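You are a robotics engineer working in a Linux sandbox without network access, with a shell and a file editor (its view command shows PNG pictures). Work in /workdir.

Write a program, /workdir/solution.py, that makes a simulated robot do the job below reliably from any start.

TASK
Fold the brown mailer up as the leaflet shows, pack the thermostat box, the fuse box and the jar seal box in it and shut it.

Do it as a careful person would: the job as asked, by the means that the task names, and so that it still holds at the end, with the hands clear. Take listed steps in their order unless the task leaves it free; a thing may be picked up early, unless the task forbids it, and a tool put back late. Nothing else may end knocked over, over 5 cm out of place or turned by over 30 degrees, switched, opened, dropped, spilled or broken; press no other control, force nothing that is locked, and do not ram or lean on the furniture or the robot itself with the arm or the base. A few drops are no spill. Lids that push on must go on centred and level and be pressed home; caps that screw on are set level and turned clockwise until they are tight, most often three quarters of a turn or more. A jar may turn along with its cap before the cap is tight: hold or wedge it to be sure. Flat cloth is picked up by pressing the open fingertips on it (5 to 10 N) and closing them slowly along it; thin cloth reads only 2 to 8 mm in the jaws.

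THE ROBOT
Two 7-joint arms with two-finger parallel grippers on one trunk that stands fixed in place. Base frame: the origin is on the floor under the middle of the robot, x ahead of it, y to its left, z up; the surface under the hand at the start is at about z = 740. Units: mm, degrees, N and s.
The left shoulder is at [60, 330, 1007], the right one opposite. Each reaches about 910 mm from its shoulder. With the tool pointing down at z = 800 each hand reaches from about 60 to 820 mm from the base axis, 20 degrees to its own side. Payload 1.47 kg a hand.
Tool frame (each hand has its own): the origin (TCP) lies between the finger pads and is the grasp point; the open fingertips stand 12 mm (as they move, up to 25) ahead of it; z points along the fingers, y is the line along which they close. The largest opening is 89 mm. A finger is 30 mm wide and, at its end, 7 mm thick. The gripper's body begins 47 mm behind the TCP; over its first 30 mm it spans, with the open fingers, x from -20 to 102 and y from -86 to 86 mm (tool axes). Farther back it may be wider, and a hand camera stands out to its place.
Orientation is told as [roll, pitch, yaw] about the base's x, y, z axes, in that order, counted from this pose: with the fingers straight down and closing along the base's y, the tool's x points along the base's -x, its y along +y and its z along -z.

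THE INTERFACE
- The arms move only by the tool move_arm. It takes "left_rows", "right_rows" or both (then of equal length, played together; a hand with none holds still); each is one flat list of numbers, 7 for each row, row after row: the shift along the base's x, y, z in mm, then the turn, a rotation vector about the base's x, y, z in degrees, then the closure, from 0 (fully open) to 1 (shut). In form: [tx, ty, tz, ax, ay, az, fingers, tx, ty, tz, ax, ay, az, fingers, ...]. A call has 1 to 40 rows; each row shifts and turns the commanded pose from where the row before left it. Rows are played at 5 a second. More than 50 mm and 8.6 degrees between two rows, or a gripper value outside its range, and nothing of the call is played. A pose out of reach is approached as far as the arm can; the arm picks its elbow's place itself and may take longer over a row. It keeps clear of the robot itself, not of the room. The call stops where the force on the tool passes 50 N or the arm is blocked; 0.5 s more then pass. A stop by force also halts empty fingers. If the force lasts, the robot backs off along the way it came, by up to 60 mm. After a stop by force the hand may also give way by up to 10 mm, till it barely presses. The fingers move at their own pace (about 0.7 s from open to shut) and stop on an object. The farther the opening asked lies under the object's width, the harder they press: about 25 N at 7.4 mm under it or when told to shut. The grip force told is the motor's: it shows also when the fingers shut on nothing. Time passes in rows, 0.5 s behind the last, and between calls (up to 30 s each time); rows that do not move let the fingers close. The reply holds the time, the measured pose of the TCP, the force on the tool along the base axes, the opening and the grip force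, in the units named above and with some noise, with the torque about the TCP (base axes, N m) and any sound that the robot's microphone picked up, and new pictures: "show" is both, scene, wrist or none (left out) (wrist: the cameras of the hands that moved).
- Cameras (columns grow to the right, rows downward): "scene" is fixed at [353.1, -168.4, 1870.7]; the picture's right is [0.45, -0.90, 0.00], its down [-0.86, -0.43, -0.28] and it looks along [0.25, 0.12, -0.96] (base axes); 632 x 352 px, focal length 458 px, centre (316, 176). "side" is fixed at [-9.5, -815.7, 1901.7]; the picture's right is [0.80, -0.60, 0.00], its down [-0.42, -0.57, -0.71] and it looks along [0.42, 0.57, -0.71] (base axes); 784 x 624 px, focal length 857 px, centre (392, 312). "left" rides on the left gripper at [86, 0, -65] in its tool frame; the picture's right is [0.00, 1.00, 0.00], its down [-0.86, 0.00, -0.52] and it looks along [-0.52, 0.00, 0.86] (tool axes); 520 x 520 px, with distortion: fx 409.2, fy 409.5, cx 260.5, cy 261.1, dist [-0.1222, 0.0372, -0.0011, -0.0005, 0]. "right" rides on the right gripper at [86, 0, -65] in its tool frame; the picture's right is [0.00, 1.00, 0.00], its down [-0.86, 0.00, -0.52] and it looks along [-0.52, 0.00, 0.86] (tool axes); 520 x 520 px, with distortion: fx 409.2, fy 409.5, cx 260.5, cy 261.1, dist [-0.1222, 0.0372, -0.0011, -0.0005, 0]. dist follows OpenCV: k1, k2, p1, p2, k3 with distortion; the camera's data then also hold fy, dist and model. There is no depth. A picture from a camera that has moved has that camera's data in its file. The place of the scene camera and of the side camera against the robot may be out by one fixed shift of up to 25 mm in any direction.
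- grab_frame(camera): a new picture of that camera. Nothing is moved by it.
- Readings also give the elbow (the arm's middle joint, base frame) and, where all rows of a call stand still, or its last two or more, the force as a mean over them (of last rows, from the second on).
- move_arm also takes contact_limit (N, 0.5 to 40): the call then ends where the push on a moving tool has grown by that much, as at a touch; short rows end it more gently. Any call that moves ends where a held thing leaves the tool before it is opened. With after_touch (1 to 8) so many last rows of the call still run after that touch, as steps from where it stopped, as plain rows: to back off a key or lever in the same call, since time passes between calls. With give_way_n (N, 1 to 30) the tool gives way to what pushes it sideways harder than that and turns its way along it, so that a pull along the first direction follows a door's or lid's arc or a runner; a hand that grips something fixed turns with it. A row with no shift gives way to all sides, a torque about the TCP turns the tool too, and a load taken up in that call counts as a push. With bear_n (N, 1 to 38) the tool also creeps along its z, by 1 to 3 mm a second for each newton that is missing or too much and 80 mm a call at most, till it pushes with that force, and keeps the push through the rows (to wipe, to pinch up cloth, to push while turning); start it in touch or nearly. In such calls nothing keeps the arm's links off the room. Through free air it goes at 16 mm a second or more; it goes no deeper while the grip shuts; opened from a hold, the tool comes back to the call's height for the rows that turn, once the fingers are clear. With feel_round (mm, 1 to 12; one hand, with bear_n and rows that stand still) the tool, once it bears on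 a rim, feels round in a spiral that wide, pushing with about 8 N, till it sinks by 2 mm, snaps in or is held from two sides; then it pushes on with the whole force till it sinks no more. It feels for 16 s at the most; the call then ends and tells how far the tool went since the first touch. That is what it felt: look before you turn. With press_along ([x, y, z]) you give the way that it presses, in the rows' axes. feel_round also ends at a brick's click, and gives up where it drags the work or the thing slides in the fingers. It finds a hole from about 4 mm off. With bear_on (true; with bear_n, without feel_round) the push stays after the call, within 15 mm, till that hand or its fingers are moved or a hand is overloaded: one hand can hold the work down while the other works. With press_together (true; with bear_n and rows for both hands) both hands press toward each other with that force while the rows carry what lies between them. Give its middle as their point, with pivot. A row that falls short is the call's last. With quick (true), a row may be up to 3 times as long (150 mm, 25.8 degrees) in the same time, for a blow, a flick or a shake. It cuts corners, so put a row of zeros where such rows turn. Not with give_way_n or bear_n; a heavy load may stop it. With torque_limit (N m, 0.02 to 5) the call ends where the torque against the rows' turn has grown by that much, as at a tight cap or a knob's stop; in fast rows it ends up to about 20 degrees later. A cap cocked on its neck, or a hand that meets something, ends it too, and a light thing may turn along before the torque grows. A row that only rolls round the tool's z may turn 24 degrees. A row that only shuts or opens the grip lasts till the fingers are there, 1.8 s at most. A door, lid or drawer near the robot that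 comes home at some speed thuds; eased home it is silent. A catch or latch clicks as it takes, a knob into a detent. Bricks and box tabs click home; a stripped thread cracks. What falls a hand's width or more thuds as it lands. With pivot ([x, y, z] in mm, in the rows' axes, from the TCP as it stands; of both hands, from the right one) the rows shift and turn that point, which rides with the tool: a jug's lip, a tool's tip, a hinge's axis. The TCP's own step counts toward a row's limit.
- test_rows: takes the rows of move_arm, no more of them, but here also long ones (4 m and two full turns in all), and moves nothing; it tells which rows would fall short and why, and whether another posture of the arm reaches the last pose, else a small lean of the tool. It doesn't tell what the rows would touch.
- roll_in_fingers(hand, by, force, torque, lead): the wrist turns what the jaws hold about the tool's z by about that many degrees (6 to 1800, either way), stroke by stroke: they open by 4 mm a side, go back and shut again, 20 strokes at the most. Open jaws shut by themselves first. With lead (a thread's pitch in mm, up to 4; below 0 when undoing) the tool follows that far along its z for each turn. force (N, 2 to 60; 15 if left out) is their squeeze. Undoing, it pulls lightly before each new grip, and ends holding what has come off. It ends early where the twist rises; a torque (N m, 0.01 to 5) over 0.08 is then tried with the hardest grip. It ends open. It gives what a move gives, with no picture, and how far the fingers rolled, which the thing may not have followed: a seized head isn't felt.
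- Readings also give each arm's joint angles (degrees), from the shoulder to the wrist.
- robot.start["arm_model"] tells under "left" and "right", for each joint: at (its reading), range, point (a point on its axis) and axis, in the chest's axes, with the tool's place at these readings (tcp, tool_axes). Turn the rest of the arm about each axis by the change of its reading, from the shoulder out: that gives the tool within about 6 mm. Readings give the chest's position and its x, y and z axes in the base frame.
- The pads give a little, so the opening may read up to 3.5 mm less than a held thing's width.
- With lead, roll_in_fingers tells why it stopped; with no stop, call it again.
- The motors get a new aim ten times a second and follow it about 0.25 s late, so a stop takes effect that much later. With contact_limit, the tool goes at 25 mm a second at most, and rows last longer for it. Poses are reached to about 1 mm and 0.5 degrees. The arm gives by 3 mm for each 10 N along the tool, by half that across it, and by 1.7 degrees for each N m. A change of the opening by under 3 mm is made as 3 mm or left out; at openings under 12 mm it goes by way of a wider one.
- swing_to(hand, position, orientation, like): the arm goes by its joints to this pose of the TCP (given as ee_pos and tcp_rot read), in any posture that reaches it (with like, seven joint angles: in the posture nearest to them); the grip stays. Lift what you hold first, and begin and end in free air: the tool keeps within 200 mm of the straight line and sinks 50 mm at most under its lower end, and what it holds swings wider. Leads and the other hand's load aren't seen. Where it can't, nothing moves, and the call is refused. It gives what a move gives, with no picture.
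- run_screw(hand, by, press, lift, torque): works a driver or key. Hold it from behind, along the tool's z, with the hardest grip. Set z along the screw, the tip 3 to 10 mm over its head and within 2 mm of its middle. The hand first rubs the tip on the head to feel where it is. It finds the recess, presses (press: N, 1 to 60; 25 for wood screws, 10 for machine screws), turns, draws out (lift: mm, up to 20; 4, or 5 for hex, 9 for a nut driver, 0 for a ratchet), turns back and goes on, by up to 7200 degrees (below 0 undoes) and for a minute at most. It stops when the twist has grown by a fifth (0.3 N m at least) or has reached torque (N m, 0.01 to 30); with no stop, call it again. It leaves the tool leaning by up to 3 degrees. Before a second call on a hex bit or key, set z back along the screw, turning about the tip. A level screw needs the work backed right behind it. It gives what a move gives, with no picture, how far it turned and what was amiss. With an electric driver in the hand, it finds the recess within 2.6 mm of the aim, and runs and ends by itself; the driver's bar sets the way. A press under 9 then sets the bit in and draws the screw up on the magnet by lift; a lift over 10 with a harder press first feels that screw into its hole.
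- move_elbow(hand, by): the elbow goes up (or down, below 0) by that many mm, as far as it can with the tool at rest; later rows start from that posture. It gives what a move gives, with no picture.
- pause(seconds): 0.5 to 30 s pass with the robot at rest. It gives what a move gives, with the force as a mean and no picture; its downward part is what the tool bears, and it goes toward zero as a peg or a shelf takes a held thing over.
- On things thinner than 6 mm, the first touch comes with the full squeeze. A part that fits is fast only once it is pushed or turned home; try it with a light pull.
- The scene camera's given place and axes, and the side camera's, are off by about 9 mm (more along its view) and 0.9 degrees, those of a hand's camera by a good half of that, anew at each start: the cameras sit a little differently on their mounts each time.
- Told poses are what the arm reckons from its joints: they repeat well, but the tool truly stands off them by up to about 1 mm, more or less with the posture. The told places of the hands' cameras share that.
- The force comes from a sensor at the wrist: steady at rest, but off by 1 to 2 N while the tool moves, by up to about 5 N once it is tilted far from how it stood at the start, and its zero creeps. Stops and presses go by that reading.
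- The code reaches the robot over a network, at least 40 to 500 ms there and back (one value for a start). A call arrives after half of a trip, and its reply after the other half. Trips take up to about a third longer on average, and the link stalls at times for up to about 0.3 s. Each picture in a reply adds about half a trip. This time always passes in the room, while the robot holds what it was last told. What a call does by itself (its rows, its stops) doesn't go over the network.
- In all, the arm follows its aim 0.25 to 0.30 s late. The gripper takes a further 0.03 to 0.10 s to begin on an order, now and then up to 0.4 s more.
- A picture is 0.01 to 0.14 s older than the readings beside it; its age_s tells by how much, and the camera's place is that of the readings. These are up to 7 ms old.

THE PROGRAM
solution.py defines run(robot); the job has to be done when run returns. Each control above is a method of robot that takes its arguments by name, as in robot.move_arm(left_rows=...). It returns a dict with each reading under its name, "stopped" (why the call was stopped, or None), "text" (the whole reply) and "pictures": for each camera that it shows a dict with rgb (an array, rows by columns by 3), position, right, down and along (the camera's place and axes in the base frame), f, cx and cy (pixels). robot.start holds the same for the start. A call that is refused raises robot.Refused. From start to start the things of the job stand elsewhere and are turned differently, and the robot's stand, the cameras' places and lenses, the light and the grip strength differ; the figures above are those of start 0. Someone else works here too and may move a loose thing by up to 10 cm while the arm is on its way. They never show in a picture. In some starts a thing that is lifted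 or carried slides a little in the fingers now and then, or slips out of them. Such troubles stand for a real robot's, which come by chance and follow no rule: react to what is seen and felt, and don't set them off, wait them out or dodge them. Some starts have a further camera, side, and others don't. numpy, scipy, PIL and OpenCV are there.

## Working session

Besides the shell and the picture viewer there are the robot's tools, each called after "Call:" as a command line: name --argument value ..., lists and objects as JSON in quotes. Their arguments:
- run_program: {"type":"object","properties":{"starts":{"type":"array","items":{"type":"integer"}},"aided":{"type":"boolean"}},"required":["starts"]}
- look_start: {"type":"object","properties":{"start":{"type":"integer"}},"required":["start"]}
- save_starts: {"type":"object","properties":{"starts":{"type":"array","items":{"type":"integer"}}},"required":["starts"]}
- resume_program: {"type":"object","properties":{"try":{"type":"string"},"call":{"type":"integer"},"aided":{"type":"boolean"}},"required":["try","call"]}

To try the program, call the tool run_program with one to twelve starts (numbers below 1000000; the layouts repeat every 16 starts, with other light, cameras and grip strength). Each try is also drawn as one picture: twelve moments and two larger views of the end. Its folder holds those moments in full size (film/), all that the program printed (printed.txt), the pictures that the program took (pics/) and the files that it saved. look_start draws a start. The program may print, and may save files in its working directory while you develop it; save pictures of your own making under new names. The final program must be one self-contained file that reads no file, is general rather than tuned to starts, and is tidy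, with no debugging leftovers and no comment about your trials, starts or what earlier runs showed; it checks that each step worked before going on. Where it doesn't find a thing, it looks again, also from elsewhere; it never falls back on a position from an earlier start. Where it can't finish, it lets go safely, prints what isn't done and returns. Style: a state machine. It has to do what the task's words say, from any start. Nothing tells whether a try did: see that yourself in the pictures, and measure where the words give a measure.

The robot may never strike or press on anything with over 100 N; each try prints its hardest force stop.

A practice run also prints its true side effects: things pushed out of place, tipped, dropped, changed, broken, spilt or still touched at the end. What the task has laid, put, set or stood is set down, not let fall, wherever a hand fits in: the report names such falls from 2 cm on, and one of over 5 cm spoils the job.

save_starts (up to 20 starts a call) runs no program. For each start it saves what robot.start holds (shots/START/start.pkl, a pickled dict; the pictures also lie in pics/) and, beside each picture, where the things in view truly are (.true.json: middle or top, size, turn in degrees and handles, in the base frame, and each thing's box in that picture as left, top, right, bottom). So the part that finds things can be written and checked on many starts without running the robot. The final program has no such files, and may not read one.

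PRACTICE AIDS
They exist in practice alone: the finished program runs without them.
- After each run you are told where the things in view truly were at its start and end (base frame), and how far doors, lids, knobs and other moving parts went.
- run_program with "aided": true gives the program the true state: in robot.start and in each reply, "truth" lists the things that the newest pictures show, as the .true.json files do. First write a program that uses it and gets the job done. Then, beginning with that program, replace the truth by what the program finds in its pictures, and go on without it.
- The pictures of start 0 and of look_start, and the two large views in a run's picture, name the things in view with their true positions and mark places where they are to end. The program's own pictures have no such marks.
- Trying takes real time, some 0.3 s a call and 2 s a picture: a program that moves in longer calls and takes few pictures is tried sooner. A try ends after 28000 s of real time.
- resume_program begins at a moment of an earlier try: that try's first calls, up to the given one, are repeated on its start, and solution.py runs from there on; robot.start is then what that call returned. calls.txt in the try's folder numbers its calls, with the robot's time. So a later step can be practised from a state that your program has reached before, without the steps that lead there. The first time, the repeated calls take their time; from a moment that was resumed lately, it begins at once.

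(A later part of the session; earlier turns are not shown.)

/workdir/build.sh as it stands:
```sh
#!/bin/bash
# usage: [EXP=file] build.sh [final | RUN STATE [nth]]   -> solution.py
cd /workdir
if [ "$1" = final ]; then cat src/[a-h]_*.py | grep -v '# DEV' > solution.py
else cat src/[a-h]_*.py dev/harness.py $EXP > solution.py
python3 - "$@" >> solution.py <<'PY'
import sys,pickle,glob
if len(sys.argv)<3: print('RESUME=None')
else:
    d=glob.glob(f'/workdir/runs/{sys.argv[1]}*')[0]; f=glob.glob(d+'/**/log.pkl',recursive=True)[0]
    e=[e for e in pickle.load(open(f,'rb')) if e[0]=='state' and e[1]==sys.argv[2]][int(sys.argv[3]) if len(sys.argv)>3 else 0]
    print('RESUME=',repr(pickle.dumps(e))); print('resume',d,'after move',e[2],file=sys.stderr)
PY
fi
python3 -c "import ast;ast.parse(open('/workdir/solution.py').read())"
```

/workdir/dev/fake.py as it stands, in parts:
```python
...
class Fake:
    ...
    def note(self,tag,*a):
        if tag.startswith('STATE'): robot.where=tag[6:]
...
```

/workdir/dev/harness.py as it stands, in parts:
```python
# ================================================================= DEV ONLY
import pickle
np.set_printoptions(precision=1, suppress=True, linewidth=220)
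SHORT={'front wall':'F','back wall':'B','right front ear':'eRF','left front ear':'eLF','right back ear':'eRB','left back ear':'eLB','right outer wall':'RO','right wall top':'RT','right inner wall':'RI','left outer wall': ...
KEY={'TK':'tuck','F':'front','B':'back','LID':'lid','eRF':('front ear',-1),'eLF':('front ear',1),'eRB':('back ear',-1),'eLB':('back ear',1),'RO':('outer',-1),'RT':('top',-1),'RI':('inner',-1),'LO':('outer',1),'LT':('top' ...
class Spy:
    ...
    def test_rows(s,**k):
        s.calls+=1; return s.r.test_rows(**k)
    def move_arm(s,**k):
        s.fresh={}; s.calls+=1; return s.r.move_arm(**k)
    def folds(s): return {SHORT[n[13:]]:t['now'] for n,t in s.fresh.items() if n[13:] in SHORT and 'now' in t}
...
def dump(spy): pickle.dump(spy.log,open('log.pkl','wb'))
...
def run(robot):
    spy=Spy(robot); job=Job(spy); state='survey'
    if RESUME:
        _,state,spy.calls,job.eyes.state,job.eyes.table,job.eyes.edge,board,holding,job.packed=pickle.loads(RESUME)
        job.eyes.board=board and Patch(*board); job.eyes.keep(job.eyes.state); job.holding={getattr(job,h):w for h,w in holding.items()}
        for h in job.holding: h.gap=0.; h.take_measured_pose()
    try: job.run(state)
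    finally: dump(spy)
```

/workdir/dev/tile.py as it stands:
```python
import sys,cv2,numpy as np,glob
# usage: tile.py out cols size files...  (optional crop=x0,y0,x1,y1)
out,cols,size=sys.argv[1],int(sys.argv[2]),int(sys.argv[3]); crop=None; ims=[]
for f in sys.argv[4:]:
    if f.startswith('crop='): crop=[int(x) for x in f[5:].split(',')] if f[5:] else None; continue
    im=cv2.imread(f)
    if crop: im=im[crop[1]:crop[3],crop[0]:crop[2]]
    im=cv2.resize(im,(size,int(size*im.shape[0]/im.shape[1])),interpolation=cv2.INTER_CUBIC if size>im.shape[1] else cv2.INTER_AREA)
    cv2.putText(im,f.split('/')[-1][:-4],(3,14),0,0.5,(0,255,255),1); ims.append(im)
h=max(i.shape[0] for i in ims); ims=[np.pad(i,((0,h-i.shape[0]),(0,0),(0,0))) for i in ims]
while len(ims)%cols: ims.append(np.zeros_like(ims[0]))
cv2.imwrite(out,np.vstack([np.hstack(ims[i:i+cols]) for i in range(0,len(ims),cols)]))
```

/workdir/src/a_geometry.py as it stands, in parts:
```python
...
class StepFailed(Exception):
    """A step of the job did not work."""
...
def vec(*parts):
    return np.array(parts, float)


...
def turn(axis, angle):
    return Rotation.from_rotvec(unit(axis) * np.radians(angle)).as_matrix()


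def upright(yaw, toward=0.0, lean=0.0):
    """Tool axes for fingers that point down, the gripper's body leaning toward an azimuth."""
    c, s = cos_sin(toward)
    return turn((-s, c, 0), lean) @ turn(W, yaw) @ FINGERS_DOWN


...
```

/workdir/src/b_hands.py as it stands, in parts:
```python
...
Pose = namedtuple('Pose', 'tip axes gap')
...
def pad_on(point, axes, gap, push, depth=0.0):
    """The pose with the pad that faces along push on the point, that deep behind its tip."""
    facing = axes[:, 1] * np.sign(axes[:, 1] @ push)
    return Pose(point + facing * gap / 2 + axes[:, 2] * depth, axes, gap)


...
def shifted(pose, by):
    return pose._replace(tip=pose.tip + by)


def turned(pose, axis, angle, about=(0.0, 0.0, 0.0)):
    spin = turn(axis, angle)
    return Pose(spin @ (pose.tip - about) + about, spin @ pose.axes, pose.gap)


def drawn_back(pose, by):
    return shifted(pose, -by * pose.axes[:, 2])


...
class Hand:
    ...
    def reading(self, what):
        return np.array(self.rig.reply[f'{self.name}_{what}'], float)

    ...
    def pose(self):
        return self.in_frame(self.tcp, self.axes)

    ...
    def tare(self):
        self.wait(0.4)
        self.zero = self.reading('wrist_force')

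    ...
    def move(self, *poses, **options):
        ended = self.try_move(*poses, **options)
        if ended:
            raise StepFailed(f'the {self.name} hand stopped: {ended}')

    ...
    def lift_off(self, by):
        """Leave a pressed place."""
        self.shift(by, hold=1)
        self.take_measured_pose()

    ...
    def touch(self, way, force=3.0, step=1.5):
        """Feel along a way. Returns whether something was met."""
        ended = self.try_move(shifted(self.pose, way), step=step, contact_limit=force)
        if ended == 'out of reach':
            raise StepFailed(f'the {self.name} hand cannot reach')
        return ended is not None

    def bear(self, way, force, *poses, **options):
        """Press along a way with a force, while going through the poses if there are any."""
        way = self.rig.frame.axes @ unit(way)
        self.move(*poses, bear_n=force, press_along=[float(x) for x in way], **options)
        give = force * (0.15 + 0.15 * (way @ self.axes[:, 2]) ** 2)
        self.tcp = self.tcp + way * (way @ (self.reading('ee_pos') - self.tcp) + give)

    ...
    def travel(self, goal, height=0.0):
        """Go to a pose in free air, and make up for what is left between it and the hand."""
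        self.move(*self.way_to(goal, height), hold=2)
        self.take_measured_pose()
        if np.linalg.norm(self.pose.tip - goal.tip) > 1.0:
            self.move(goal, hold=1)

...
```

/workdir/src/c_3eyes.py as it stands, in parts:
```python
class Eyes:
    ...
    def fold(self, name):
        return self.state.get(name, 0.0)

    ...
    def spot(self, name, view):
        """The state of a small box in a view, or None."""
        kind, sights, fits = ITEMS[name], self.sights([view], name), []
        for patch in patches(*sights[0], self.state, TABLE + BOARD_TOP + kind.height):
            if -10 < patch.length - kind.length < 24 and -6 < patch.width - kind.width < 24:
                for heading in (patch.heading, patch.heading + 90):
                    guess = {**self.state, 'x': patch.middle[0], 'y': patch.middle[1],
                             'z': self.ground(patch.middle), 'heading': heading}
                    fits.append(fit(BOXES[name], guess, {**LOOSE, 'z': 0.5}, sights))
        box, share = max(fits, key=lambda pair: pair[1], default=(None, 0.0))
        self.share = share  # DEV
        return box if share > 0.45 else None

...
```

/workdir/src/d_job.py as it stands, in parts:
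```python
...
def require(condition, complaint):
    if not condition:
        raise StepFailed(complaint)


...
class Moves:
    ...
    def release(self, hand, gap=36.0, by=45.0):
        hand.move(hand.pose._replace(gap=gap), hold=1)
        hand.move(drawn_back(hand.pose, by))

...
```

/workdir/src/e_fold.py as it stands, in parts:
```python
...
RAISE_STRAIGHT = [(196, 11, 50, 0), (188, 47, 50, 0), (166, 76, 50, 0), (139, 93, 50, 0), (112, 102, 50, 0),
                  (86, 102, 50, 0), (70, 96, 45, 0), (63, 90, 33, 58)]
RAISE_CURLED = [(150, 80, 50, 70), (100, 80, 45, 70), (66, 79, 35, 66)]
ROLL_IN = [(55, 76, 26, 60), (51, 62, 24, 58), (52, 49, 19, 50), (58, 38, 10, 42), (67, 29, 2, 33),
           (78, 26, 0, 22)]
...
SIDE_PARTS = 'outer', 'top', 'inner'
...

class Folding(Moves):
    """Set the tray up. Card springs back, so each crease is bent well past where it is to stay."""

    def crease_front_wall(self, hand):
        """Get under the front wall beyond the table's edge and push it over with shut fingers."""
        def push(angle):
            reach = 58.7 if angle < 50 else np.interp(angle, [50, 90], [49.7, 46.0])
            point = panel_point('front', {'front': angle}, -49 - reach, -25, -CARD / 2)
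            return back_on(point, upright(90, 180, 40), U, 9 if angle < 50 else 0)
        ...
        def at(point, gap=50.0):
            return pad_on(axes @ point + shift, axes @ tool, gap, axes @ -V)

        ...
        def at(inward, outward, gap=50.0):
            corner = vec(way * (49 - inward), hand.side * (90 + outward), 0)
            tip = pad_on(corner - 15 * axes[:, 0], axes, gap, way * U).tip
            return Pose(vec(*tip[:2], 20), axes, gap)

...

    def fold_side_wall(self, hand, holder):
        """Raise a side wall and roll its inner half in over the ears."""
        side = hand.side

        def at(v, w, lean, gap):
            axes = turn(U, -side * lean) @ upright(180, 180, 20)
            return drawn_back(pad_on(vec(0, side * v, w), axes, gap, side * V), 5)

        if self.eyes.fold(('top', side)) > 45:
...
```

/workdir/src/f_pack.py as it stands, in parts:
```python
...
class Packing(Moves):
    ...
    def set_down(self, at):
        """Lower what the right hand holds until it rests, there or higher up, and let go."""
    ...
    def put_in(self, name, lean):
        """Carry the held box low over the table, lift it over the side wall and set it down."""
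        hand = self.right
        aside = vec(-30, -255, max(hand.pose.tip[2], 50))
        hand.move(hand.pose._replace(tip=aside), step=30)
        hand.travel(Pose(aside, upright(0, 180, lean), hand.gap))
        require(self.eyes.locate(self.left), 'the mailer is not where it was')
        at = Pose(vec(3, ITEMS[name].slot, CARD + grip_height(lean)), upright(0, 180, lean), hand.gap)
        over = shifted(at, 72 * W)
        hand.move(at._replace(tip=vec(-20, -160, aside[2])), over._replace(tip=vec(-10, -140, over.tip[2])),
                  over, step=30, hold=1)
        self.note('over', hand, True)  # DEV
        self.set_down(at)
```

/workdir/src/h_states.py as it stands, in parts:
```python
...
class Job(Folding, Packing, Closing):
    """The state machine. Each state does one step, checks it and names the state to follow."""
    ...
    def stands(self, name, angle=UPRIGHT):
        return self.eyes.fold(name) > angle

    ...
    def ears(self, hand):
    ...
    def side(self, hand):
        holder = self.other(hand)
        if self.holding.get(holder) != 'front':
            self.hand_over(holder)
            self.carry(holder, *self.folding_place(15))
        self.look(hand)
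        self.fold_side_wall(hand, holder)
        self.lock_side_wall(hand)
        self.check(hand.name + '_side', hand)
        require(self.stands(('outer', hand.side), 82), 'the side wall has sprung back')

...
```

Call:
resume_program --try "050_start0" --call 284 --aided true

```text
start 0: the program ran to its end; ended at 1012 s after 144 calls; force stops 0; side effects: none; picture: runs/056_start0/film.png
truly, at the start (base frame, mm): brown mailer middle [551.0, 137.0, 741.0], turned -112.0 degrees; thermostat box middle [724.0, -325.0, 758.0], turned -130.0 degrees; brown mailer inside top [555.0, 135.0, 743.0], turned -112.0 degrees; fuse box middle [663.0, -273.0, 758.0], turned -130.0 degrees; jar seal box middle [602.0, -222.0, 758.0], turned -130.0 degrees; brown mailer front wall middle [480.0, 166.0, 741.0], turned to 0.0 degrees (shut 90.0, open 0.0); brown mailer right front ear middle [438.0, 63.0, 741.0], turned to -0.0 degrees (shut 90.0, open 0.0); brown mailer left front ear middle [523.0, 268.0, 741.0], turned to -0.0 degrees (shut 90.0, open 0.0); brown mailer right outer wall middle [505.0, 23.0, 741.0], turned to -0.0 degrees (shut 90.0, open 0.0); brown mailer right wall top middle [493.0, -7.0, 741.0], turned to -0.0 degrees (shut 90.0, open 0.0); brown mailer left outer wall middle [598.0, 250.0, 741.0], turned to -0.0 degrees (shut 90.0, open 0.0); brown mailer back wall middle [624.0, 107.0, 741.0], turned to -0.0 degrees (shut 90.0, open 0.0); brown mailer right inner wall middle [481.0, -36.0, 741.0], turned to -0.0 degrees (shut 90.0, open 0.0); brown mailer left wall top middle [610.0, 280.0, 741.0], turned to -0.0 degrees (shut 90.0, open 0.0); brown mailer right back ear middle [580.0, 5.0, 741.0], turned to 0.0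 degrees (shut 90.0, open 0.0); brown mailer left back ear middle [664.0, 210.0, 741.0], turned to 0.0 degrees (shut 90.0, open 0.0)
truly, at the end (base frame, mm): brown mailer middle [570.0, 120.0, 741.0], turned -84.0 degrees; thermostat box middle [573.0, 96.0, 783.0], turned -174.0 degrees; brown mailer inside top [574.0, 121.0, 743.0], turned -84.0 degrees; fuse box middle [570.0, 96.0, 767.0], turned -174.0 degrees; jar seal box middle [576.0, 83.0, 751.0], turned -174.0 degrees; brown mailer tuck flap middle [618.0, 125.0, 920.0], turned to -0.2 degrees (shut 90.0, open 0.0); brown mailer lid middle [618.0, 125.0, 847.0], turned to 0.8 degrees (shut 90.0, open 0.0); brown mailer right lid wing middle [629.0, 23.0, 847.0], turned to 1.0 degrees (shut 90.0, open 0.0); brown mailer right wall top middle [579.0, 30.0, 801.0], turned to 70.1 degrees (shut 90.0, open 0.0); brown mailer front wall middle [521.0, 115.0, 770.0], turned to 89.5 degrees (shut 90.0, open 0.0); brown mailer left lid wing middle [613.0, 228.0, 847.0], turned to -14.2 degrees (shut 90.0, open 0.0); brown mailer right inner wall middle [578.0, 35.0, 774.0], turned to 106.8 degrees (shut 90.0, open 0.0); brown mailer right front ear middle [551.0, 28.0, 769.0], turned to 89.4 degrees (shut 90.0, open 0.0); brown mailer right outer wall middle [579.0, 27.0, 771.0], turned to 89.7 degrees (shut 90.0, open 0.0); brown mailer back wall middle [619.0, 125.0, 771.0], turned to 89.6 degrees (shut 90.0, open 0.0); brown mailer left wall top middle [560.0, 210.0, 799.0], turned to 94.1 degrees (shut 90.0, open 0.0)
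truly, parts that move: brown mailer front wall turns from 90 (shut) to 0 (open) degrees: 0 at the start, 0 to 89.8 on the way, 89.5 at the end; brown mailer right front ear turns from 90 (shut) to 0 (open) degrees: -0 at the start, -0 to 90 on the way, 89.4 at the end; brown mailer left front ear turns from 90 (shut) to 0 (open) degrees: -0 at the start, -0 to 89.4 on the way, 89.4 at the end; brown mailer right outer wall turns from 90 (shut) to 0 (open) degrees: -0 at the start, -0 to 90.4 on the way, 89.7 at the end; brown mailer right wall top turns from 90 (shut) to 0 (open) degrees: -0 at the start, -0 to 98.9 on the way, 70.1 at the end; brown mailer left outer wall turns from 90 (shut) to 0 (open) degrees: -0 at the start, -0 to 89.5 on the way, 89.5 at the end; brown mailer back wall turns from 90 (shut) to 0 (open) degrees: -0 at the start, -0 to 89.6 on the way, 89.6 at the end; brown mailer right inner wall turns from 90 (shut) to 0 (open) degrees: -0 at the start, -0 to 110.3 on the way, 106.8 at the end
 slr [569.9 127.3   5.4] err [-0.1  2.3 -0.6] 0.94 RT=94/70 RI=85/108 LI=90/85
STATE pack t=762 #323 
    spot thermostat box p13 [ 724.1 -323.1  750.    49.5] 0.63 [ 0.1  1.9 -0.5]
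    spot fuse box p13 [ 661.2 -270.5  750.1   49.5] 0.72 [-1.8  2.5 -0.5]
    spot jar seal box p13 [ 601.  -218.7  750.1   49.6] 1.00 [-1.   3.3 -0.4]
    refine jar seal box p14 [ 600.9 -218.6  750.1   49.3] 1.00 [-1.1  3.4 -0.7]
gripped t=782 #332 r [  -2.  -346.7   17.9] F [ 0.2  0.1 -0.5] gap 43.3 
    see p15 sl [570.4 126.4   5.5] err [ 0.4  1.4 -0.5] 0.96 RT=94/70 RI=85/108
over t=803 #340 r [  2.9 -40.5  83. ] F [ 0.1 -0.  -0.7] gap 43.3 
      true ([570.0, 125.0, 741.0], 6.0) B=90 F=90 LT=94 RI=108 RO=90 RT=70 eRB=89 eRF=89
down t=812 #343 r [  3.6 -40.3  11.1] F [-0.5 -0.3  0.3] gap 43.3 
STATE pack t=815 #345 
    spot thermostat box p18 None 0.00 None
    spot thermostat box p19 [ 724.6 -326.6  750.    49.5] 0.96 [ 0.6 -1.6 -0.5]
    spot thermostat box p20 [1078.3  -67.9  740.    90.3] 0.50 [354.3 257.1  40.3]
    spot fuse box p18 None 0.00 None
    spot fuse box p21 [ 661.2 -273.6  750.    49.7] 0.95 [-1.8 -0.6 -0.3]
    spot fuse box p22 None 0.00 None
    spot fuse box p23 None 0.00 None
    spot fuse box p24 None 0.00 None
pack: the fuse box was not found
STATE pack t=849 #366 
    see p25 slr [569.8 122.5   5.7] err [-0.2  2.5 -0.3] 0.93 RT=94/70 RI=85/107 LI=90/85
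    spot thermostat box p28 [ 724.2 -323.1  750.    49.5] 0.63 [ 0.2  1.9 -0.5]
    spot fuse box p28 [ 661.3 -270.5  750.1   49.4] 0.78 [-1.7  2.5 -0.6]
    refine fuse box p29 [ 662.3 -270.1  750.1   49.3] 1.00 [-0.7  2.9 -0.7]
gripped t=884 #380 r [  52.8 -400.3   17.9] F [ 0.2 -0.2 -0.4] gap 33.4 
    see p30 sl [570.4 121.5   5.8] err [ 0.4  1.5 -0.2] 0.97 RT=94/70 RI=85/107
pack: the right hand stopped: out of reach
STATE pack t=925 #395 
    see p32 slr [569.5 122.6   5.8] err [-0.5  2.6 -0.2] 0.92 RT=94/70 RI=85/107 LI=90/85
    spot thermostat box p35 [ 724.  -323.3  750.    49.2] 0.62 [ 0.   1.7 -0.8]
    spot fuse box p35 None 0.00 None
    spot fuse box p36 [572.  104.6 740.  181.3] 1.00 [ 2.   8.6 -4.7]
    spot fuse box p37 [566.5  97.5 740.1   6.1] 0.57 [-3.5  1.5  0.1]
    refine thermostat box p38 [ 722.4 -323.   750.    49.2] 0.55 [-1.6  2.  -0.8]
gripped t=972 #413 r [ 107.6 -458.8   17.9] F [-0.1  0.2  0.1] gap 27.7 
    see p39 sl [570.4 121.7   5.9] err [ 0.4  1.7 -0.1] 0.96 RT=94/70 RI=85/107
pack: the right hand stopped: out of reach
Not done: pack and the steps after it.
```

```bash
cd /workdir && head -12 runs/056_start0/printed.txt | cut -c1-200; ls runs/056_start0/pics | grep png | tr '\n' ' ' | cut -c1-900
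```

```text
    see p1 slr [558.3 204.6  13.3] err [ 0.3  2.6 -0.7] 0.94 RO=50 RT=53 RI=35 LI=90/85
STATE right_side t=693 #289 
    see p4 sl [559.  202.5  13.4] err [ 1.   0.5 -0.6] 0.95 LI=90/85
pinch t=708 #295 l [-49.3  29.2  30.6] F [ 0.7 -1.1  0.2] gap 2.7 
    see p6 sr [558.3 207.   12.9] err [-0.7  4.  -0.1] 0.94 LI=90/85
rolled t=728 #304 r [ -0.6 -90.8  34.3] F [-1.  -3.2  7. ] gap 9.5 
pressed t=738 #310 r [ -2.  -85.7  65.7] F [-0.7 -2.5 13.8] gap 0.0 
    see p8 sr [560.2 208.1  12.9] err [ 1.2  4.1 -1.1] 0.93 RO=89 RT=94/70 RI=85/108 LI=90/85
STATE slide_to_boxes t=740 #314 
    see p10 slr [569.9 127.3   5.4] err [-0.1  2.3 -0.6] 0.94 RT=94/70 RI=85/108 LI=90/85
STATE pack t=762 #323 
    spot thermostat box p13 [ 724.1 -323.1  750.    49.5] 0.63 [ 0.1  1.9 -0.5]
335_scene.png 336_left.png 337_right.png 339_scene.png 340_left.png 345_scene.png 346_right.png 361_scene.png 362_right.png 369_scene.png 370_left.png 371_right.png 373_right.png 376_right.png 386_scene.png 387_left.png 389_scene.png 395_right.png 397_scene.png 399_right.png 401_scene.png 403_right.png 405_right.png 407_right.png 417_scene.png 418_left.png 419_right.png 421_right.png 424_right.png 434_scene.png 435_left.png 446_scene.png 447_left.png 448_right.png 450_right.png 452_scene.png 454_right.png 457_right.png 467_scene.png 468_left.png 
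```

```bash
cd /workdir && P=runs/056_start0/pics; python3 dev/tile.py v/a.png 3 420 $P/373_right.png $P/395_right.png $P/399_right.png $P/403_right.png $P/376_right.png $P/454_right.png; sed -n '343,348p;383,396p' runs/056_start0/calls.txt | tr '\n' ';'
```

```text
343 811.8 s move_arm;344 813.1 s move_arm;345 814.6 s move_arm;346 816.0 s move_arm;347 816.2 s grab_frame;348 817.5 s move_arm;383 898.0 s move_arm;384 900.0 s move_arm;385 901.2 s move_arm;386 901.5 s grab_frame;387 901.9 s grab_frame;388 905.5 s move_arm;389 910.6 s move_arm;390 912.0 s move_arm;391 913.8 s move_arm;392 915.2 s move_arm;393 916.4 s move_arm;394 918.2 s move_arm;395 925.4 s move_arm;396 932.8 s move_arm;
```

View /workdir/v/a.png

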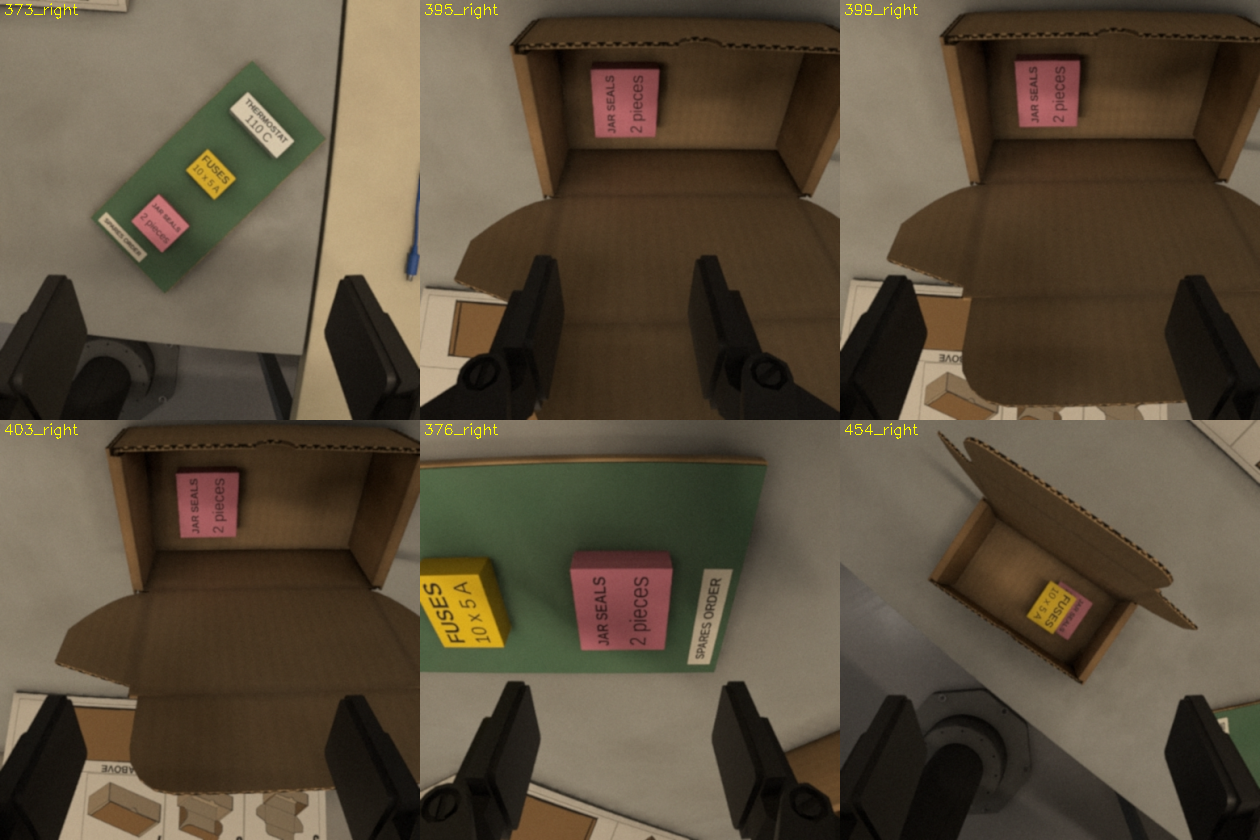

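```bash
cd /workdir
python3 - <<'E'
s=open('dev/harness.py').read()
s=s.replace("s.fresh={}; s.calls+=1; return s.r.move_arm(**k)","""s.fresh={}; s.calls+=1; r=s.r.move_arm(**k)
        if 'out of reach' in r['text']:
            h=[n for n in('left','right') if n+'_rows' in k][0]
            print(f'    REACH #{s.calls}',*[l[:260] for l in r['text'].split('\\n') if 'reach' in l],np.array(r[h+'_ee_pos']),np.array(r[h+'_joint angles']))
        return r""")
open('dev/harness.py','w').write(s)
E
cat > dev/exp_reach.py <<'E'

def _go(self,state):
    h=self.right; R=self.rig.robot
    print([j['range'] for j in R.start['arm_model']['right']['joints']] if 'joints' in R.start['arm_model']['right'] else R.start['arm_model']['right'].keys())
    print(h.pose.tip,h.reading('joint angles'),h.reading('elbow'))
    for v,w,lean,toward in ((5,83,12,180),(46,83,12,180),(46,83,20,180),(46,83,25,180),(46,11,12,180),(-41,240,12,180)):
        st=h.tcp,h.axes,h.gap
        rows,_=h.rows([Pose(vec(3,v,w),upright(0,toward,lean),h.gap)],30.); h.tcp,h.axes,h.gap=st
        print(v,w,lean,R.test_rows(right_rows=[float(x) for r in rows for x in r])['text'][:420])
Job.run=_go
E
EXP=dev/exp_reach.py ./build.sh 056_start0 pack 1
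```

```text
resume /workdir/runs/056_start0 after move 345
```

Call:
resume_program --try "056_start0" --call 345

```text
start 0: the program ran to its end; ended at 816 s after 6 calls; force stops 0; side effects: none; picture: runs/057_start0/film.png
truly, at the start (base frame, mm): brown mailer middle [551.0, 137.0, 741.0], turned -112.0 degrees; thermostat box middle [724.0, -325.0, 758.0], turned -130.0 degrees; brown mailer inside top [555.0, 135.0, 743.0], turned -112.0 degrees; fuse box middle [663.0, -273.0, 758.0], turned -130.0 degrees; jar seal box middle [602.0, -222.0, 758.0], turned -130.0 degrees; brown mailer front wall middle [480.0, 166.0, 741.0], turned to 0.0 degrees (shut 90.0, open 0.0); brown mailer right front ear middle [438.0, 63.0, 741.0], turned to -0.0 degrees (shut 90.0, open 0.0); brown mailer left front ear middle [523.0, 268.0, 741.0], turned to -0.0 degrees (shut 90.0, open 0.0); brown mailer right outer wall middle [505.0, 23.0, 741.0], turned to -0.0 degrees (shut 90.0, open 0.0); brown mailer right wall top middle [493.0, -7.0, 741.0], turned to -0.0 degrees (shut 90.0, open 0.0); brown mailer left outer wall middle [598.0, 250.0, 741.0], turned to -0.0 degrees (shut 90.0, open 0.0); brown mailer back wall middle [624.0, 107.0, 741.0], turned to -0.0 degrees (shut 90.0, open 0.0); brown mailer right inner wall middle [481.0, -36.0, 741.0], turned to -0.0 degrees (shut 90.0, open 0.0); brown mailer left wall top middle [610.0, 280.0, 741.0], turned to -0.0 degrees (shut 90.0, open 0.0); brown mailer right back ear middle [580.0, 5.0, 741.0], turned to 0.0 degrees (shut 90.0, open 0.0); brown mailer left back ear middle [664.0, 210.0, 741.0], turned to 0.0 degrees (shut 90.0, open 0.0)
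truly, at the end (base frame, mm): brown mailer middle [570.0, 120.0, 741.0], turned -84.0 degrees; thermostat box middle [724.0, -325.0, 758.0], turned -130.0 degrees; brown mailer inside top [574.0, 121.0, 743.0], turned -84.0 degrees; fuse box middle [663.0, -273.0, 758.0], turned -130.0 degrees; jar seal box middle [576.0, 83.0, 751.0], turned -174.0 degrees; brown mailer lid middle [618.0, 125.0, 847.0], turned to 0.8 degrees (shut 90.0, open 0.0); brown mailer right wall top middle [579.0, 30.0, 801.0], turned to 70.1 degrees (shut 90.0, open 0.0); brown mailer right lid wing middle [629.0, 23.0, 847.0], turned to 1.0 degrees (shut 90.0, open 0.0); brown mailer tuck flap middle [618.0, 125.0, 920.0], turned to -0.2 degrees (shut 90.0, open 0.0); brown mailer right inner wall middle [578.0, 35.0, 774.0], turned to 107.1 degrees (shut 90.0, open 0.0); brown mailer right outer wall middle [579.0, 27.0, 771.0], turned to 89.7 degrees (shut 90.0, open 0.0); brown mailer back wall middle [619.0, 125.0, 771.0], turned to 89.6 degrees (shut 90.0, open 0.0); brown mailer front wall middle [521.0, 115.0, 770.0], turned to 89.5 degrees (shut 90.0, open 0.0); brown mailer right back ear middle [607.0, 33.0, 769.0], turned to 89.4 degrees (shut 90.0, open 0.0); brown mailer right front ear middle [551.0, 28.0, 769.0], turned to 89.4 degrees (shut 90.0, open 0.0); brown mailer left wall top middle [560.0, 210.0, 799.0], turned to 94.1 degrees (shut 90.0, open 0.0)
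truly, parts that move: brown mailer front wall turns from 90 (shut) to 0 (open) degrees: 0 at the start, 0 to 89.8 on the way, 89.5 at the end; brown mailer right front ear turns from 90 (shut) to 0 (open) degrees: -0 at the start, -0 to 89.5 on the way, 89.4 at the end; brown mailer left front ear turns from 90 (shut) to 0 (open) degrees: -0 at the start, -0 to -0 on the way, -0 at the end; brown mailer right outer wall turns from 90 (shut) to 0 (open) degrees: -0 at the start, -0 to 90 on the way, 89.7 at the end; brown mailer right wall top turns from 90 (shut) to 0 (open) degrees: -0 at the start, -0 to 88.5 on the way, 70.1 at the end; brown mailer left outer wall turns from 90 (shut) to 0 (open) degrees: -0 at the start, -0 to 89.5 on the way, 89.5 at the end; brown mailer back wall turns from 90 (shut) to 0 (open) degrees: -0 at the start, -0 to 89.6 on the way, 89.6 at the end; brown mailer right inner wall turns from 90 (shut) to 0 (open) degrees: -0 at the start, -0 to 110.3 on the way, 107.1 at the end
dict_keys(['at', 'range', 'point', 'axis', 'slides', 'tcp', 'tool_axes'])
[  3.2 -40.4  91.6] [ 174.8  -69.3 -100.2   82.7  -79.5   78.9 -109.5] [ 340.9 -304.  1102.1]
5 83 12 right hand would fall short: row 1, 2 (row 1: joint 1 at its end (1 is at the shoulder); short by 14.0 mm and 0.0 degrees; another posture of the arm reaches the last pose)
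46 83 12 right hand would fall short: row 1, 2, 3 (row 1: joint 1 at its end (1 is at the shoulder); short by 22.0 mm and 0.0 degrees; another posture of the arm reaches the last pose)
46 83 20 right hand would fall short: row 1, 2, 3 (row 1: joint 1 at its end (1 is at the shoulder); short by 20.0 mm and 2.0 degrees; another posture of the arm reaches the last pose)
46 83 25 right hand would fall short: row 1, 2, 3 (row 1: joint 1 at its end (1 is at the shoulder); short by 17.0 mm and 2.0 degrees; another posture of the arm reaches the last pose)
46 11 12 right hand would fall short: row 1, 2, 3, 4 (row 1: joint 1 at its end (1 is at the shoulder); short by 19.0 mm and 0.0 degrees; another posture of the arm reaches the last pose)
-41 240 12 right hand would fall short: row 3, 4, 5 (row 3: joint 1 at its end (1 is at the shoulder); short by 20.0 mm and 0.0 degrees; another posture of the arm reaches the last pose)
```

```bash
cd /workdir
python3 - <<'E'
def sub(f,a,b):
    s=open(f).read(); assert s.count(a)==1,(f,a,s.count(a)); open(f,'w').write(s.replace(a,b))
sub('dev/harness.py',"        if 'out of reach' in r['text']:","        s.log+=[('move',s.calls,n,r[n+'_joint angles'],r[n+'_elbow'],r[n+'_ee_pos'],len(k[n+'_rows'])//7) for n in('left','right') if n+'_rows' in k]\n        if 'out of reach' in r['text']:")
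f='src/e_fold.py'
a=open(f).read(); i=a.index("    def fold_side_wall(")
a=a[:i]+'''    def roll_side_wall(self, hand, holder):
        """Raise a side wall and roll its inner half in over the ears."""
        side = hand.side
        if self.eyes.fold(('top', side)) > 45:
            raising = [round_wall(side, *key) for key in RAISE_CURLED]
            hand.travel(raising[0], 110)
        else:
            raising, level = [round_wall(side, *key) for key in RAISE_STRAIGHT], holder.pose
            hand.travel(shifted(raising[0], vec(0, side * 40, 25)), 110)
            holder.move(turned(level, U, side * 10, vec(0, -side * 94, 0)), step=3, hold=1)
            hand.move(shifted(raising[0], side * 30 * V), raising[0], step=8)
            holder.move(level, step=3)
        hand.move(*raising[1:], *[round_wall(side, *key) for key in ROLL_IN], step=6, hold=1)

    def lock_side_wall(self, hand):
        """Squeeze a rolled side wall and press it down till its tab clicks into the bottom."""
        side, heard = hand.side, len(self.rig.sounds)
        shut, pivot = round_wall(side, 90, 26, 0, 0), vec(0, side * 95, 26)
        for _ in range(3):
            if hand.pose.tip[2] > 50:
                hand.travel(drawn_back(shut._replace(gap=30.0), 55), 90)
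                hand.move(shut._replace(gap=30.0), step=12)
            hand.move(shut, step=4, hold=3)
            for _ in range(3):
                # Rolling the jaws lifts the inner half, so that its tab slides on over the bottom.
                hand.move(turned(shut, U, -side * 10, pivot), step=3, hold=2)
                hand.move(turned(shut, U, side * 5, pivot), step=3, hold=2)
                self.note('rolled', hand)  # DEV
                if hand.opening < 12.5:
                    break
            require(6 < hand.opening < 12.5, 'the inner wall does not lie against the outer one')
            self.release(hand, 30.0, 55.0)
            hand.move(Pose(vec(-4, side * 87, 76), shut.axes, 0.0), hold=2)
            hand.tare()
            require(hand.touch(-20 * W, 3.0), 'the side wall does not stand')
            hand.bear(-W, 18.0, hold=6)
            self.note('pressed', hand)  # DEV
            hand.lift_off(40 * W)
            if any('click' in sound for sound in self.rig.sounds[heard:]):
                self.eyes.state.update({(part, side): 90.0 for part in SIDE_PARTS + ('front ear', 'back ear')})
                return
        raise StepFailed('the side wall does not click home')
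'''
a=a.replace('''class Folding(Moves):''','''def round_wall(side, v, w, lean, gap):
    """The pose of a hand that reaches round a side wall, by the tip of its inner finger."""
    axes = turn(U, -side * lean) @ upright(180, 180, 20)
    return drawn_back(pad_on(vec(0, side * v, w), axes, gap, side * V), 5)


class Folding(Moves):''')
open(f,'w').write(a)
f='src/h_states.py'
sub(f,"        self.fold_side_wall(hand, holder)\n","        if not self.stands(('outer', hand.side), 82):\n            self.roll_side_wall(hand, holder)\n")
f='src/f_pack.py'
sub(f,'''        hand.move(at._replace(tip=vec(-20, -160, aside[2])), over._replace(tip=vec(-10, -140, over.tip[2])),
                  over, step=30, hold=1)
        self.note('over', hand, True)  # DEV
        self.set_down(at)
''','''        beside = over._replace(tip=vec(-10, -140, over.tip[2]))
        hand.move(at._replace(tip=vec(-20, -160, aside[2])), beside, over, step=30, hold=1)
        self.note('over', hand)  # DEV
        self.set_down(at)
        hand.move(*[hand.pose._replace(tip=vec(u, v, 100)) for u, v, _ in (beside.tip, aside)])
''')
f='src/c_3eyes.py'
sub(f,"            if -10 < patch.length - kind.length < 24 and -6 < patch.width - kind.width < 24:\n",
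"            if (-10 < patch.length - kind.length < 24 and -6 < patch.width - kind.width < 24\n                    and self.edge < patch.middle[0] < self.edge + 390):\n")
E
./build.sh && python3 dev/fake.py 0 2>&1 | tail -3 | cut -c1-200; grep -n "heard\|click" dev/fake.py | head
```

```text
left side: the side wall does not click home
Not done: left side and the steps after it.
0 t 647 places [517 200  12] [555 205  15] [570 115   3] []
```

```bash
cd /workdir && cat dev/fake.py
```

```text
"""dry run: ideal robot with IK reach check, stubbed eyes.  usage: fake.py starts..."""
import sys,pickle,glob,json,io,contextlib,numpy as np
sys.path.insert(0,'/workdir/dev')
from kin import Kin
from scipy.spatial.transform import Rotation as Rot
src=''.join(open(f).read() for f in sorted(glob.glob('/workdir/src/[a-h]_*.py')))
G={}; exec(compile(src,'solution','exec'),G); globals().update({k:v for k,v in G.items() if not k.startswith('__')})
np.set_printoptions(precision=0,suppress=True,linewidth=200)
class Fake:
    class Refused(Exception): pass
    def __init__(s,start):
        s.start=start; s.K={h:Kin(start,h) for h in('left','right')}; s.t=0; s.bad={}; s.where=''
        s.q={h:np.array(start[h+'_joint angles']) for h in s.K}; s.p={h:np.array(start[h+'_ee_pos']) for h in s.K}
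        s.R={h:Rot.from_euler('xyz',start[h+'_tcp_rot'],True).as_matrix()@FINGERS_DOWN for h in s.K}; s.g={h:88. for h in s.K}
    def go(s,h,rows,sub=1):
        p,R,q,worst=s.p[h],s.R[h],s.q[h],(0,0)
        for r in np.array(rows).reshape(-1,7):
            n=int(max(1,np.ceil(np.linalg.norm(r[:3])/50),np.ceil(np.linalg.norm(r[3:6])/9)))
            assert sub>1 or (np.linalg.norm(r[:3])<=50.01 and np.linalg.norm(r[3:6])<=8.6),r
            for _ in range(n):
                p=p+r[:3]/n; R=Rot.from_rotvec(r[3:6]/n,True).as_matrix()@R
                q,e,a=s.K[h].ik(p,R,q,12)
                if e>2 or a>1: q,e,a=s.K[h].ik(p,R,q,80)
                if e+a>sum(worst[:2]): worst=(round(e),round(a),q,p)
        return p,R,q,worst,r[6]
    def move_arm(s,**k):
        for h in s.K:
            if h+'_rows' in k:
                assert 0<len(k[h+'_rows'])<=280
                s.p[h],s.R[h],s.q[h],w,g=s.go(h,k[h+'_rows']); s.g[h]=88.7*(1-g); s.t+=len(k[h+'_rows'])/35+.8
                if w[0]>2 or w[1]>1: s.bad[s.where,h]=max(s.bad.get((s.where,h),(0,0)),w,key=lambda w:w[0]+w[1])
        out={'stopped':None,'text':'','time_s':s.t}
        for h in s.K: out.update({h+'_ee_pos':s.p[h],h+'_tcp_rot':Rot.from_matrix(s.R[h]@FINGERS_DOWN).as_euler('xyz',True),h+'_finger_gap':s.g[h],h+'_wrist_force':[0,0,0],h+'_elbow':[0,0,1300]})
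        return out
    def test_rows(s,**k):
        w=s.go('right',k['right_rows'],2)[3]; return {'text':'every row is in reach' if w[0]<=2 and w[1]<=1 else 'no'}
EDGE={0:450,1:497,2:497,3:540,4:446,5:497,6:447,7:450,8:497,9:450,10:450,11:447,12:425,13:545,14:440,15:485}
for st in map(int,sys.argv[1:]):
    start=pickle.load(open(f'/workdir/shots/{st}/start.pkl','rb')); T={}
    for f in glob.glob(f'/workdir/shots/{st}/pics/*.true.json'): T.update({t['name']:t for t in json.load(open(f))['things']})
    robot=Fake(start); G['require']=lambda *a:None
    def note(self,tag,*a):
        if tag.startswith('STATE'): robot.where=tag[6:]
    Moves.note=note; job=Job(robot); e=job.eyes; m=T['brown mailer']
    B={n:dict(x=T[n]['centre'][0],y=T[n]['centre'][1],z=750,heading=T[n]['yaw']) for n in ITEMS}
    e.view=lambda c:None; e.calibrate=lambda v:None; e.edge=EDGE[st]
    e.board=Patch(vec(*T['fuse box']['centre'][:2],750),269,129,T['fuse box']['yaw']+90)
    e.find_blank=lambda v:e.keep(dict(x=m['centre'][0],y=m['centre'][1],z=740,heading=m['yaw']+90)) or True
    def locate(*a,**k):
        f=job.rig.frame; e.state.update(x=f.origin[0],y=f.origin[1],heading=f.heading); return True
    e.locate=locate; e.spot=lambda n,v:B[n]; e.refine=lambda n,b,v:b; grips=[]
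    pg,bn=job.plan_grip,job.bring_nearer
    def plan(n,b): r=pg(n,b); grips.append((n,r[1],r[2])); return r
    def near(lean,o):
        bn(lean,o); n=grips[-1][0]; p=job.rig.frame.to_base(job.right.pose.tip); B[n].update(x=p[0],y=p[1])
    job.plan_grip,job.bring_nearer=plan,near
    job.run(); print(st,'t',round(robot.t),'places',*[np.array(p) for p in(job.edge_place(),job.folding_place(15),job.packing_place())],[(n[:4],l,a) for n,l,a in grips])
    for k,w in robot.bad.items(): print('    ',k,*w)
```

```bash
cd /workdir && sed -i "s/out={'stopped':None,'text':'','time_s':s.t}/out={'stopped':None,'text':'heard: click','time_s':s.t}/" dev/fake.py && python3 dev/fake.py 0 13 2>&1 | grep -v '  ear' | cut -c1-200
python3 - <<'E'
s=open('/workdir/dev/harness.py').read()
s=s.replace("    try: job.run(state)\n    finally: dump(spy)","""    import io,contextlib,traceback
    out=io.StringIO()
    try:
        with contextlib.redirect_stdout(out): job.run(state)
    except Exception: out.write('CRASH '+traceback.format_exc()[-900:])
    dump(spy); open('full.txt','w').write(out.getvalue())
    lines=out.getvalue().split('\\n')
    print('\\n'.join(l[:200] for l in lines if l and (VERBOSE or re.match(r'[a-z ]+: |Not done|The mailer|CRASH|  File|\\w+Error|    (REACH|LOST)',l))))""")
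s=s.replace("import pickle\n","import pickle\nVERBOSE=False\n",1)
open('/workdir/dev/harness.py','w').write(s)
E
./build.sh
```

```text
The mailer is folded, packed and shut.
0 t 724 places [517 200  12] [555 205  15] [570 115   3] [('jar ', 12, True), ('fuse', 12, True), ('ther', 12, True)]
pack: the jar seal box is out of reach
pack: the jar seal box is out of reach
pack: the jar seal box is out of reach
Not done: pack and the steps after it.
13 t 519 places [612 215  12] [611 235  15] [607 140   3] []
     ('right_ears', 'right') 108 4 [ 12. 109. 138.  32.  91. -59. 119.] [724. 108. 772.]
     ('left_ears', 'right') 96 138 [ 29.  90. 102.  30.  90. -79. 175.] [573. 184. 794.]
     ('left_side', 'right') 95 138 [ 28.  91. 103.  31.  90. -79. 175.] [573. 184. 794.]
     ('right_side', 'right') 96 139 [ 27.  91. 102.  32.  90. -79. 175.] [573. 184. 794.]
     ('pack', 'right') 166 47 [ 24.  33. -89.  96. 175. -93. 175.] [ 330. -520. 1002.]
```

Call:
run_program --starts '[0,13]' --aided true

```text
start 0: the program ran to its end; ended at 644 s after 277 calls; force stops 0; side effects: none; picture: runs/058_start0/film.png
truly, at the start (base frame, mm): brown mailer middle [551.0, 137.0, 741.0], turned -112.0 degrees; thermostat box middle [724.0, -325.0, 758.0], turned -130.0 degrees; brown mailer inside top [555.0, 135.0, 743.0], turned -112.0 degrees; fuse box middle [663.0, -273.0, 758.0], turned -130.0 degrees; jar seal box middle [602.0, -222.0, 758.0], turned -130.0 degrees; brown mailer front wall middle [480.0, 166.0, 741.0], turned to 0.0 degrees (shut 90.0, open 0.0); brown mailer right front ear middle [438.0, 63.0, 741.0], turned to -0.0 degrees (shut 90.0, open 0.0); brown mailer left front ear middle [523.0, 268.0, 741.0], turned to -0.0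 degrees (shut 90.0, open 0.0); brown mailer right outer wall middle [505.0, 23.0, 741.0], turned to -0.0 degrees (shut 90.0, open 0.0); brown mailer right wall top middle [493.0, -7.0, 741.0], turned to -0.0 degrees (shut 90.0, open 0.0); brown mailer left outer wall middle [598.0, 250.0, 741.0], turned to -0.0 degrees (shut 90.0, open 0.0); brown mailer back wall middle [624.0, 107.0, 741.0], turned to -0.0 degrees (shut 90.0, open 0.0); brown mailer right inner wall middle [481.0, -36.0, 741.0], turned to -0.0 degrees (shut 90.0, open 0.0); brown mailer left wall top middle [610.0, 280.0, 741.0], turned to -0.0 degrees (shut 90.0, open 0.0); brown mailer right back ear middle [580.0, 5.0, 741.0], turned to 0.0 degrees (shut 90.0, open 0.0); brown mailer left back ear middle [664.0, 210.0, 741.0], turned to 0.0 degrees (shut 90.0, open 0.0)
truly, at the end (base frame, mm): brown mailer middle [571.0, 112.0, 741.0], turned -87.0 degrees; thermostat box middle [724.0, -325.0, 758.0], turned -130.0 degrees; brown mailer inside top [575.0, 113.0, 743.0], turned -87.0 degrees; fuse box middle [663.0, -273.0, 758.0], turned -130.0 degrees; jar seal box middle [618.0, -248.0, 758.0], turned -130.0 degrees; blue plug middle [580.0, -539.0, 746.0], turned 90.0 degrees; blue plug middle [580.0, -581.0, 746.0], turned 90.0 degrees; yellow plug middle [580.0, -624.0, 746.0], turned 90.0 degrees; yellow plug middle [580.0, -666.0, 746.0], turned 90.0 degrees; blue lead middle [669.0, -560.0, 743.0]; brown mailer left wall top middle [566.0, 202.0, 800.0], turned to 84.9 degrees (shut 90.0, open 0.0); yellow lead middle [669.0, -645.0, 743.0]; brown mailer left front ear middle [538.0, 201.0, 769.0], turned to 89.4 degrees (shut 90.0, open 0.0); brown mailer left lid wing middle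 [621.0, 218.0, 847.0], turned to -15.6 degrees (shut 90.0, open 0.0)
truly, parts that move: brown mailer front wall turns from 90 (shut) to 0 (open) degrees: 0 at the start, 0 to 149.4 on the way, 89.3 at the end; brown mailer right front ear turns from 90 (shut) to 0 (open) degrees: -0 at the start, -36.9 to 158.5 on the way, 89.4 at the end; brown mailer left front ear turns from 90 (shut) to 0 (open) degrees: -0 at the start, -36.9 to 154 on the way, 89.4 at the end; brown mailer right outer wall turns from 90 (shut) to 0 (open) degrees: -0 at the start, -0.1 to 90.4 on the way, 89.5 at the end; brown mailer right wall top turns from 90 (shut) to 0 (open) degrees: -0 at the start, -0 to 98.9 on the way, 88.8 at the end; brown mailer left outer wall turns from 90 (shut) to 0 (open) degrees: -0 at the start, -0 to 90.4 on the way, 89.5 at the end; brown mailer back wall turns from 90 (shut) to 0 (open) degrees: -0 at the start, -0 to 155.4 on the way, 89.7 at the end; brown mailer right inner wall turns from 90 (shut) to 0 (open) degrees: -0 at the start, -0 to 111.5 on the way, 90.5 at the end
pack: the right hand stopped: stopped in row 6 (right hand): the force on the tool changed by as much as was asked; the commanded pose now lies on the row's line, as far along as the tool got
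pack: the right hand stopped: stopped in row 5 (right hand): the force on the tool changed by as much as was asked; the commanded pose now lies on the row's line, as far along as the tool got
pack: the right hand stopped: stopped in row 6 (right hand): the force on the tool changed by as much as was asked; the commanded pose now lies on the row's line, as far along as the tool got
Not done: pack and the steps after it.

start 13: the program ran to its end; ended at 315 s after 120 calls; force stops 0; side effects: none; picture: runs/058_start13/film.png
truly, at the start (base frame, mm): brown mailer middle [655.0, 239.0, 741.0], turned -91.0 degrees; thermostat box middle [724.0, -70.0, 758.0], turned -7.0 degrees; brown mailer inside top [659.0, 239.0, 743.0], turned -91.0 degrees; fuse box middle [715.0, -150.0, 758.0], turned -7.0 degrees; jar seal box middle [706.0, -229.0, 758.0], turned -7.0 degrees; brown mailer front wall middle [577.0, 241.0, 741.0], turned to 0.0 degrees (shut 90.0, open 0.0); brown mailer right front ear middle [575.0, 130.0, 741.0], turned to -0.0 degrees (shut 90.0, open 0.0); brown mailer left front ear middle [581.0, 352.0, 741.0], turned to -0.0 degrees (shut 90.0, open 0.0); brown mailer right outer wall middle [652.0, 117.0, 741.0], turned to -0.0 degrees (shut 90.0, open 0.0); brown mailer right wall top middle [651.0, 84.0, 741.0], turned to -0.0 degrees (shut 90.0, open 0.0); brown mailer left outer wall middle [658.0, 362.0, 741.0], turned to -0.0 degrees (shut 90.0, open 0.0); brown mailer right inner wall middle [650.0, 53.0, 741.0], turned to -0.0 degrees (shut 90.0, open 0.0); brown mailer left wall top middle [659.0, 394.0, 741.0], turned to -0.0 degrees (shut 90.0, open 0.0); brown mailer back wall middle [733.0, 237.0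, 741.0], turned to -0.0 degrees (shut 90.0, open 0.0); yellow plug middle [680.0, -566.0, 746.0], turned 90.0 degrees; brown mailer right back ear middle [728.0, 126.0, 741.0], turned to 0.0 degrees (shut 90.0, open 0.0)
truly, at the end (base frame, mm): brown mailer middle [602.0, 217.0, 742.0], turned -79.0 degrees; thermostat box middle [724.0, -70.0, 758.0], turned -7.0 degrees; brown mailer inside top [606.0, 218.0, 743.0], turned -79.0 degrees; fuse box middle [715.0, -150.0, 758.0], turned -7.0 degrees; jar seal box middle [706.0, -229.0, 758.0], turned -7.0 degrees; brown mailer left inner wall middle [565.0, 400.0, 742.0], turned to 0.0 degrees (shut 90.0, open 0.0); brown mailer left front ear middle [505.0, 312.0, 742.0], turned to 0.0 degrees (shut 90.0, open 0.0); brown mailer left wall top middle [572.0, 369.0, 742.0], turned to -0.0 degrees (shut 90.0, open 0.0); brown mailer left outer wall middle [578.0, 338.0, 742.0], turned to 0.0 degrees (shut 90.0, open 0.0); brown mailer left back ear middle [655.0, 341.0, 742.0], turned to 0.0 degrees (shut 90.0, open 0.0); brown mailer front wall middle [526.0, 202.0, 742.0], turned to 1.4 degrees (shut 90.0, open 0.0)
truly, parts that move: brown mailer front wall turns from 90 (shut) to 0 (open) degrees: 0 at the start, 0 to 1.4 on the way, 1.4 at the end; brown mailer right front ear turns from 90 (shut) to 0 (open) degrees: -0 at the start, -0 to -0 on the way, 0 at the end; brown mailer left front ear turns from 90 (shut) to 0 (open) degrees: -0 at the start, -0 to -0 on the way, 0 at the end; brown mailer right outer wall turns from 90 (shut) to 0 (open) degrees: -0 at the start, -0 to 0.1 on the way, 0 at the end; brown mailer right wall top turns from 90 (shut) to 0 (open) degrees: -0 at the start, -0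 to -0 on the way, 0 at the end; brown mailer left outer wall turns from 90 (shut) to 0 (open) degrees: -0 at the start, -0 to 0.1 on the way, 0 at the end; brown mailer right inner wall turns from 90 (shut) to 0 (open) degrees: -0 at the start, -0 to -0 on the way, -0 at the end; brown mailer left wall top turns from 90 (shut) to 0 (open) degrees: -0 at the start, -0 to -0 on the way, -0 at the end
front wall: the front wall has sprung back
front wall: the front wall has sprung back
front wall: the front wall has sprung back
Not done: front wall and the steps after it.
```

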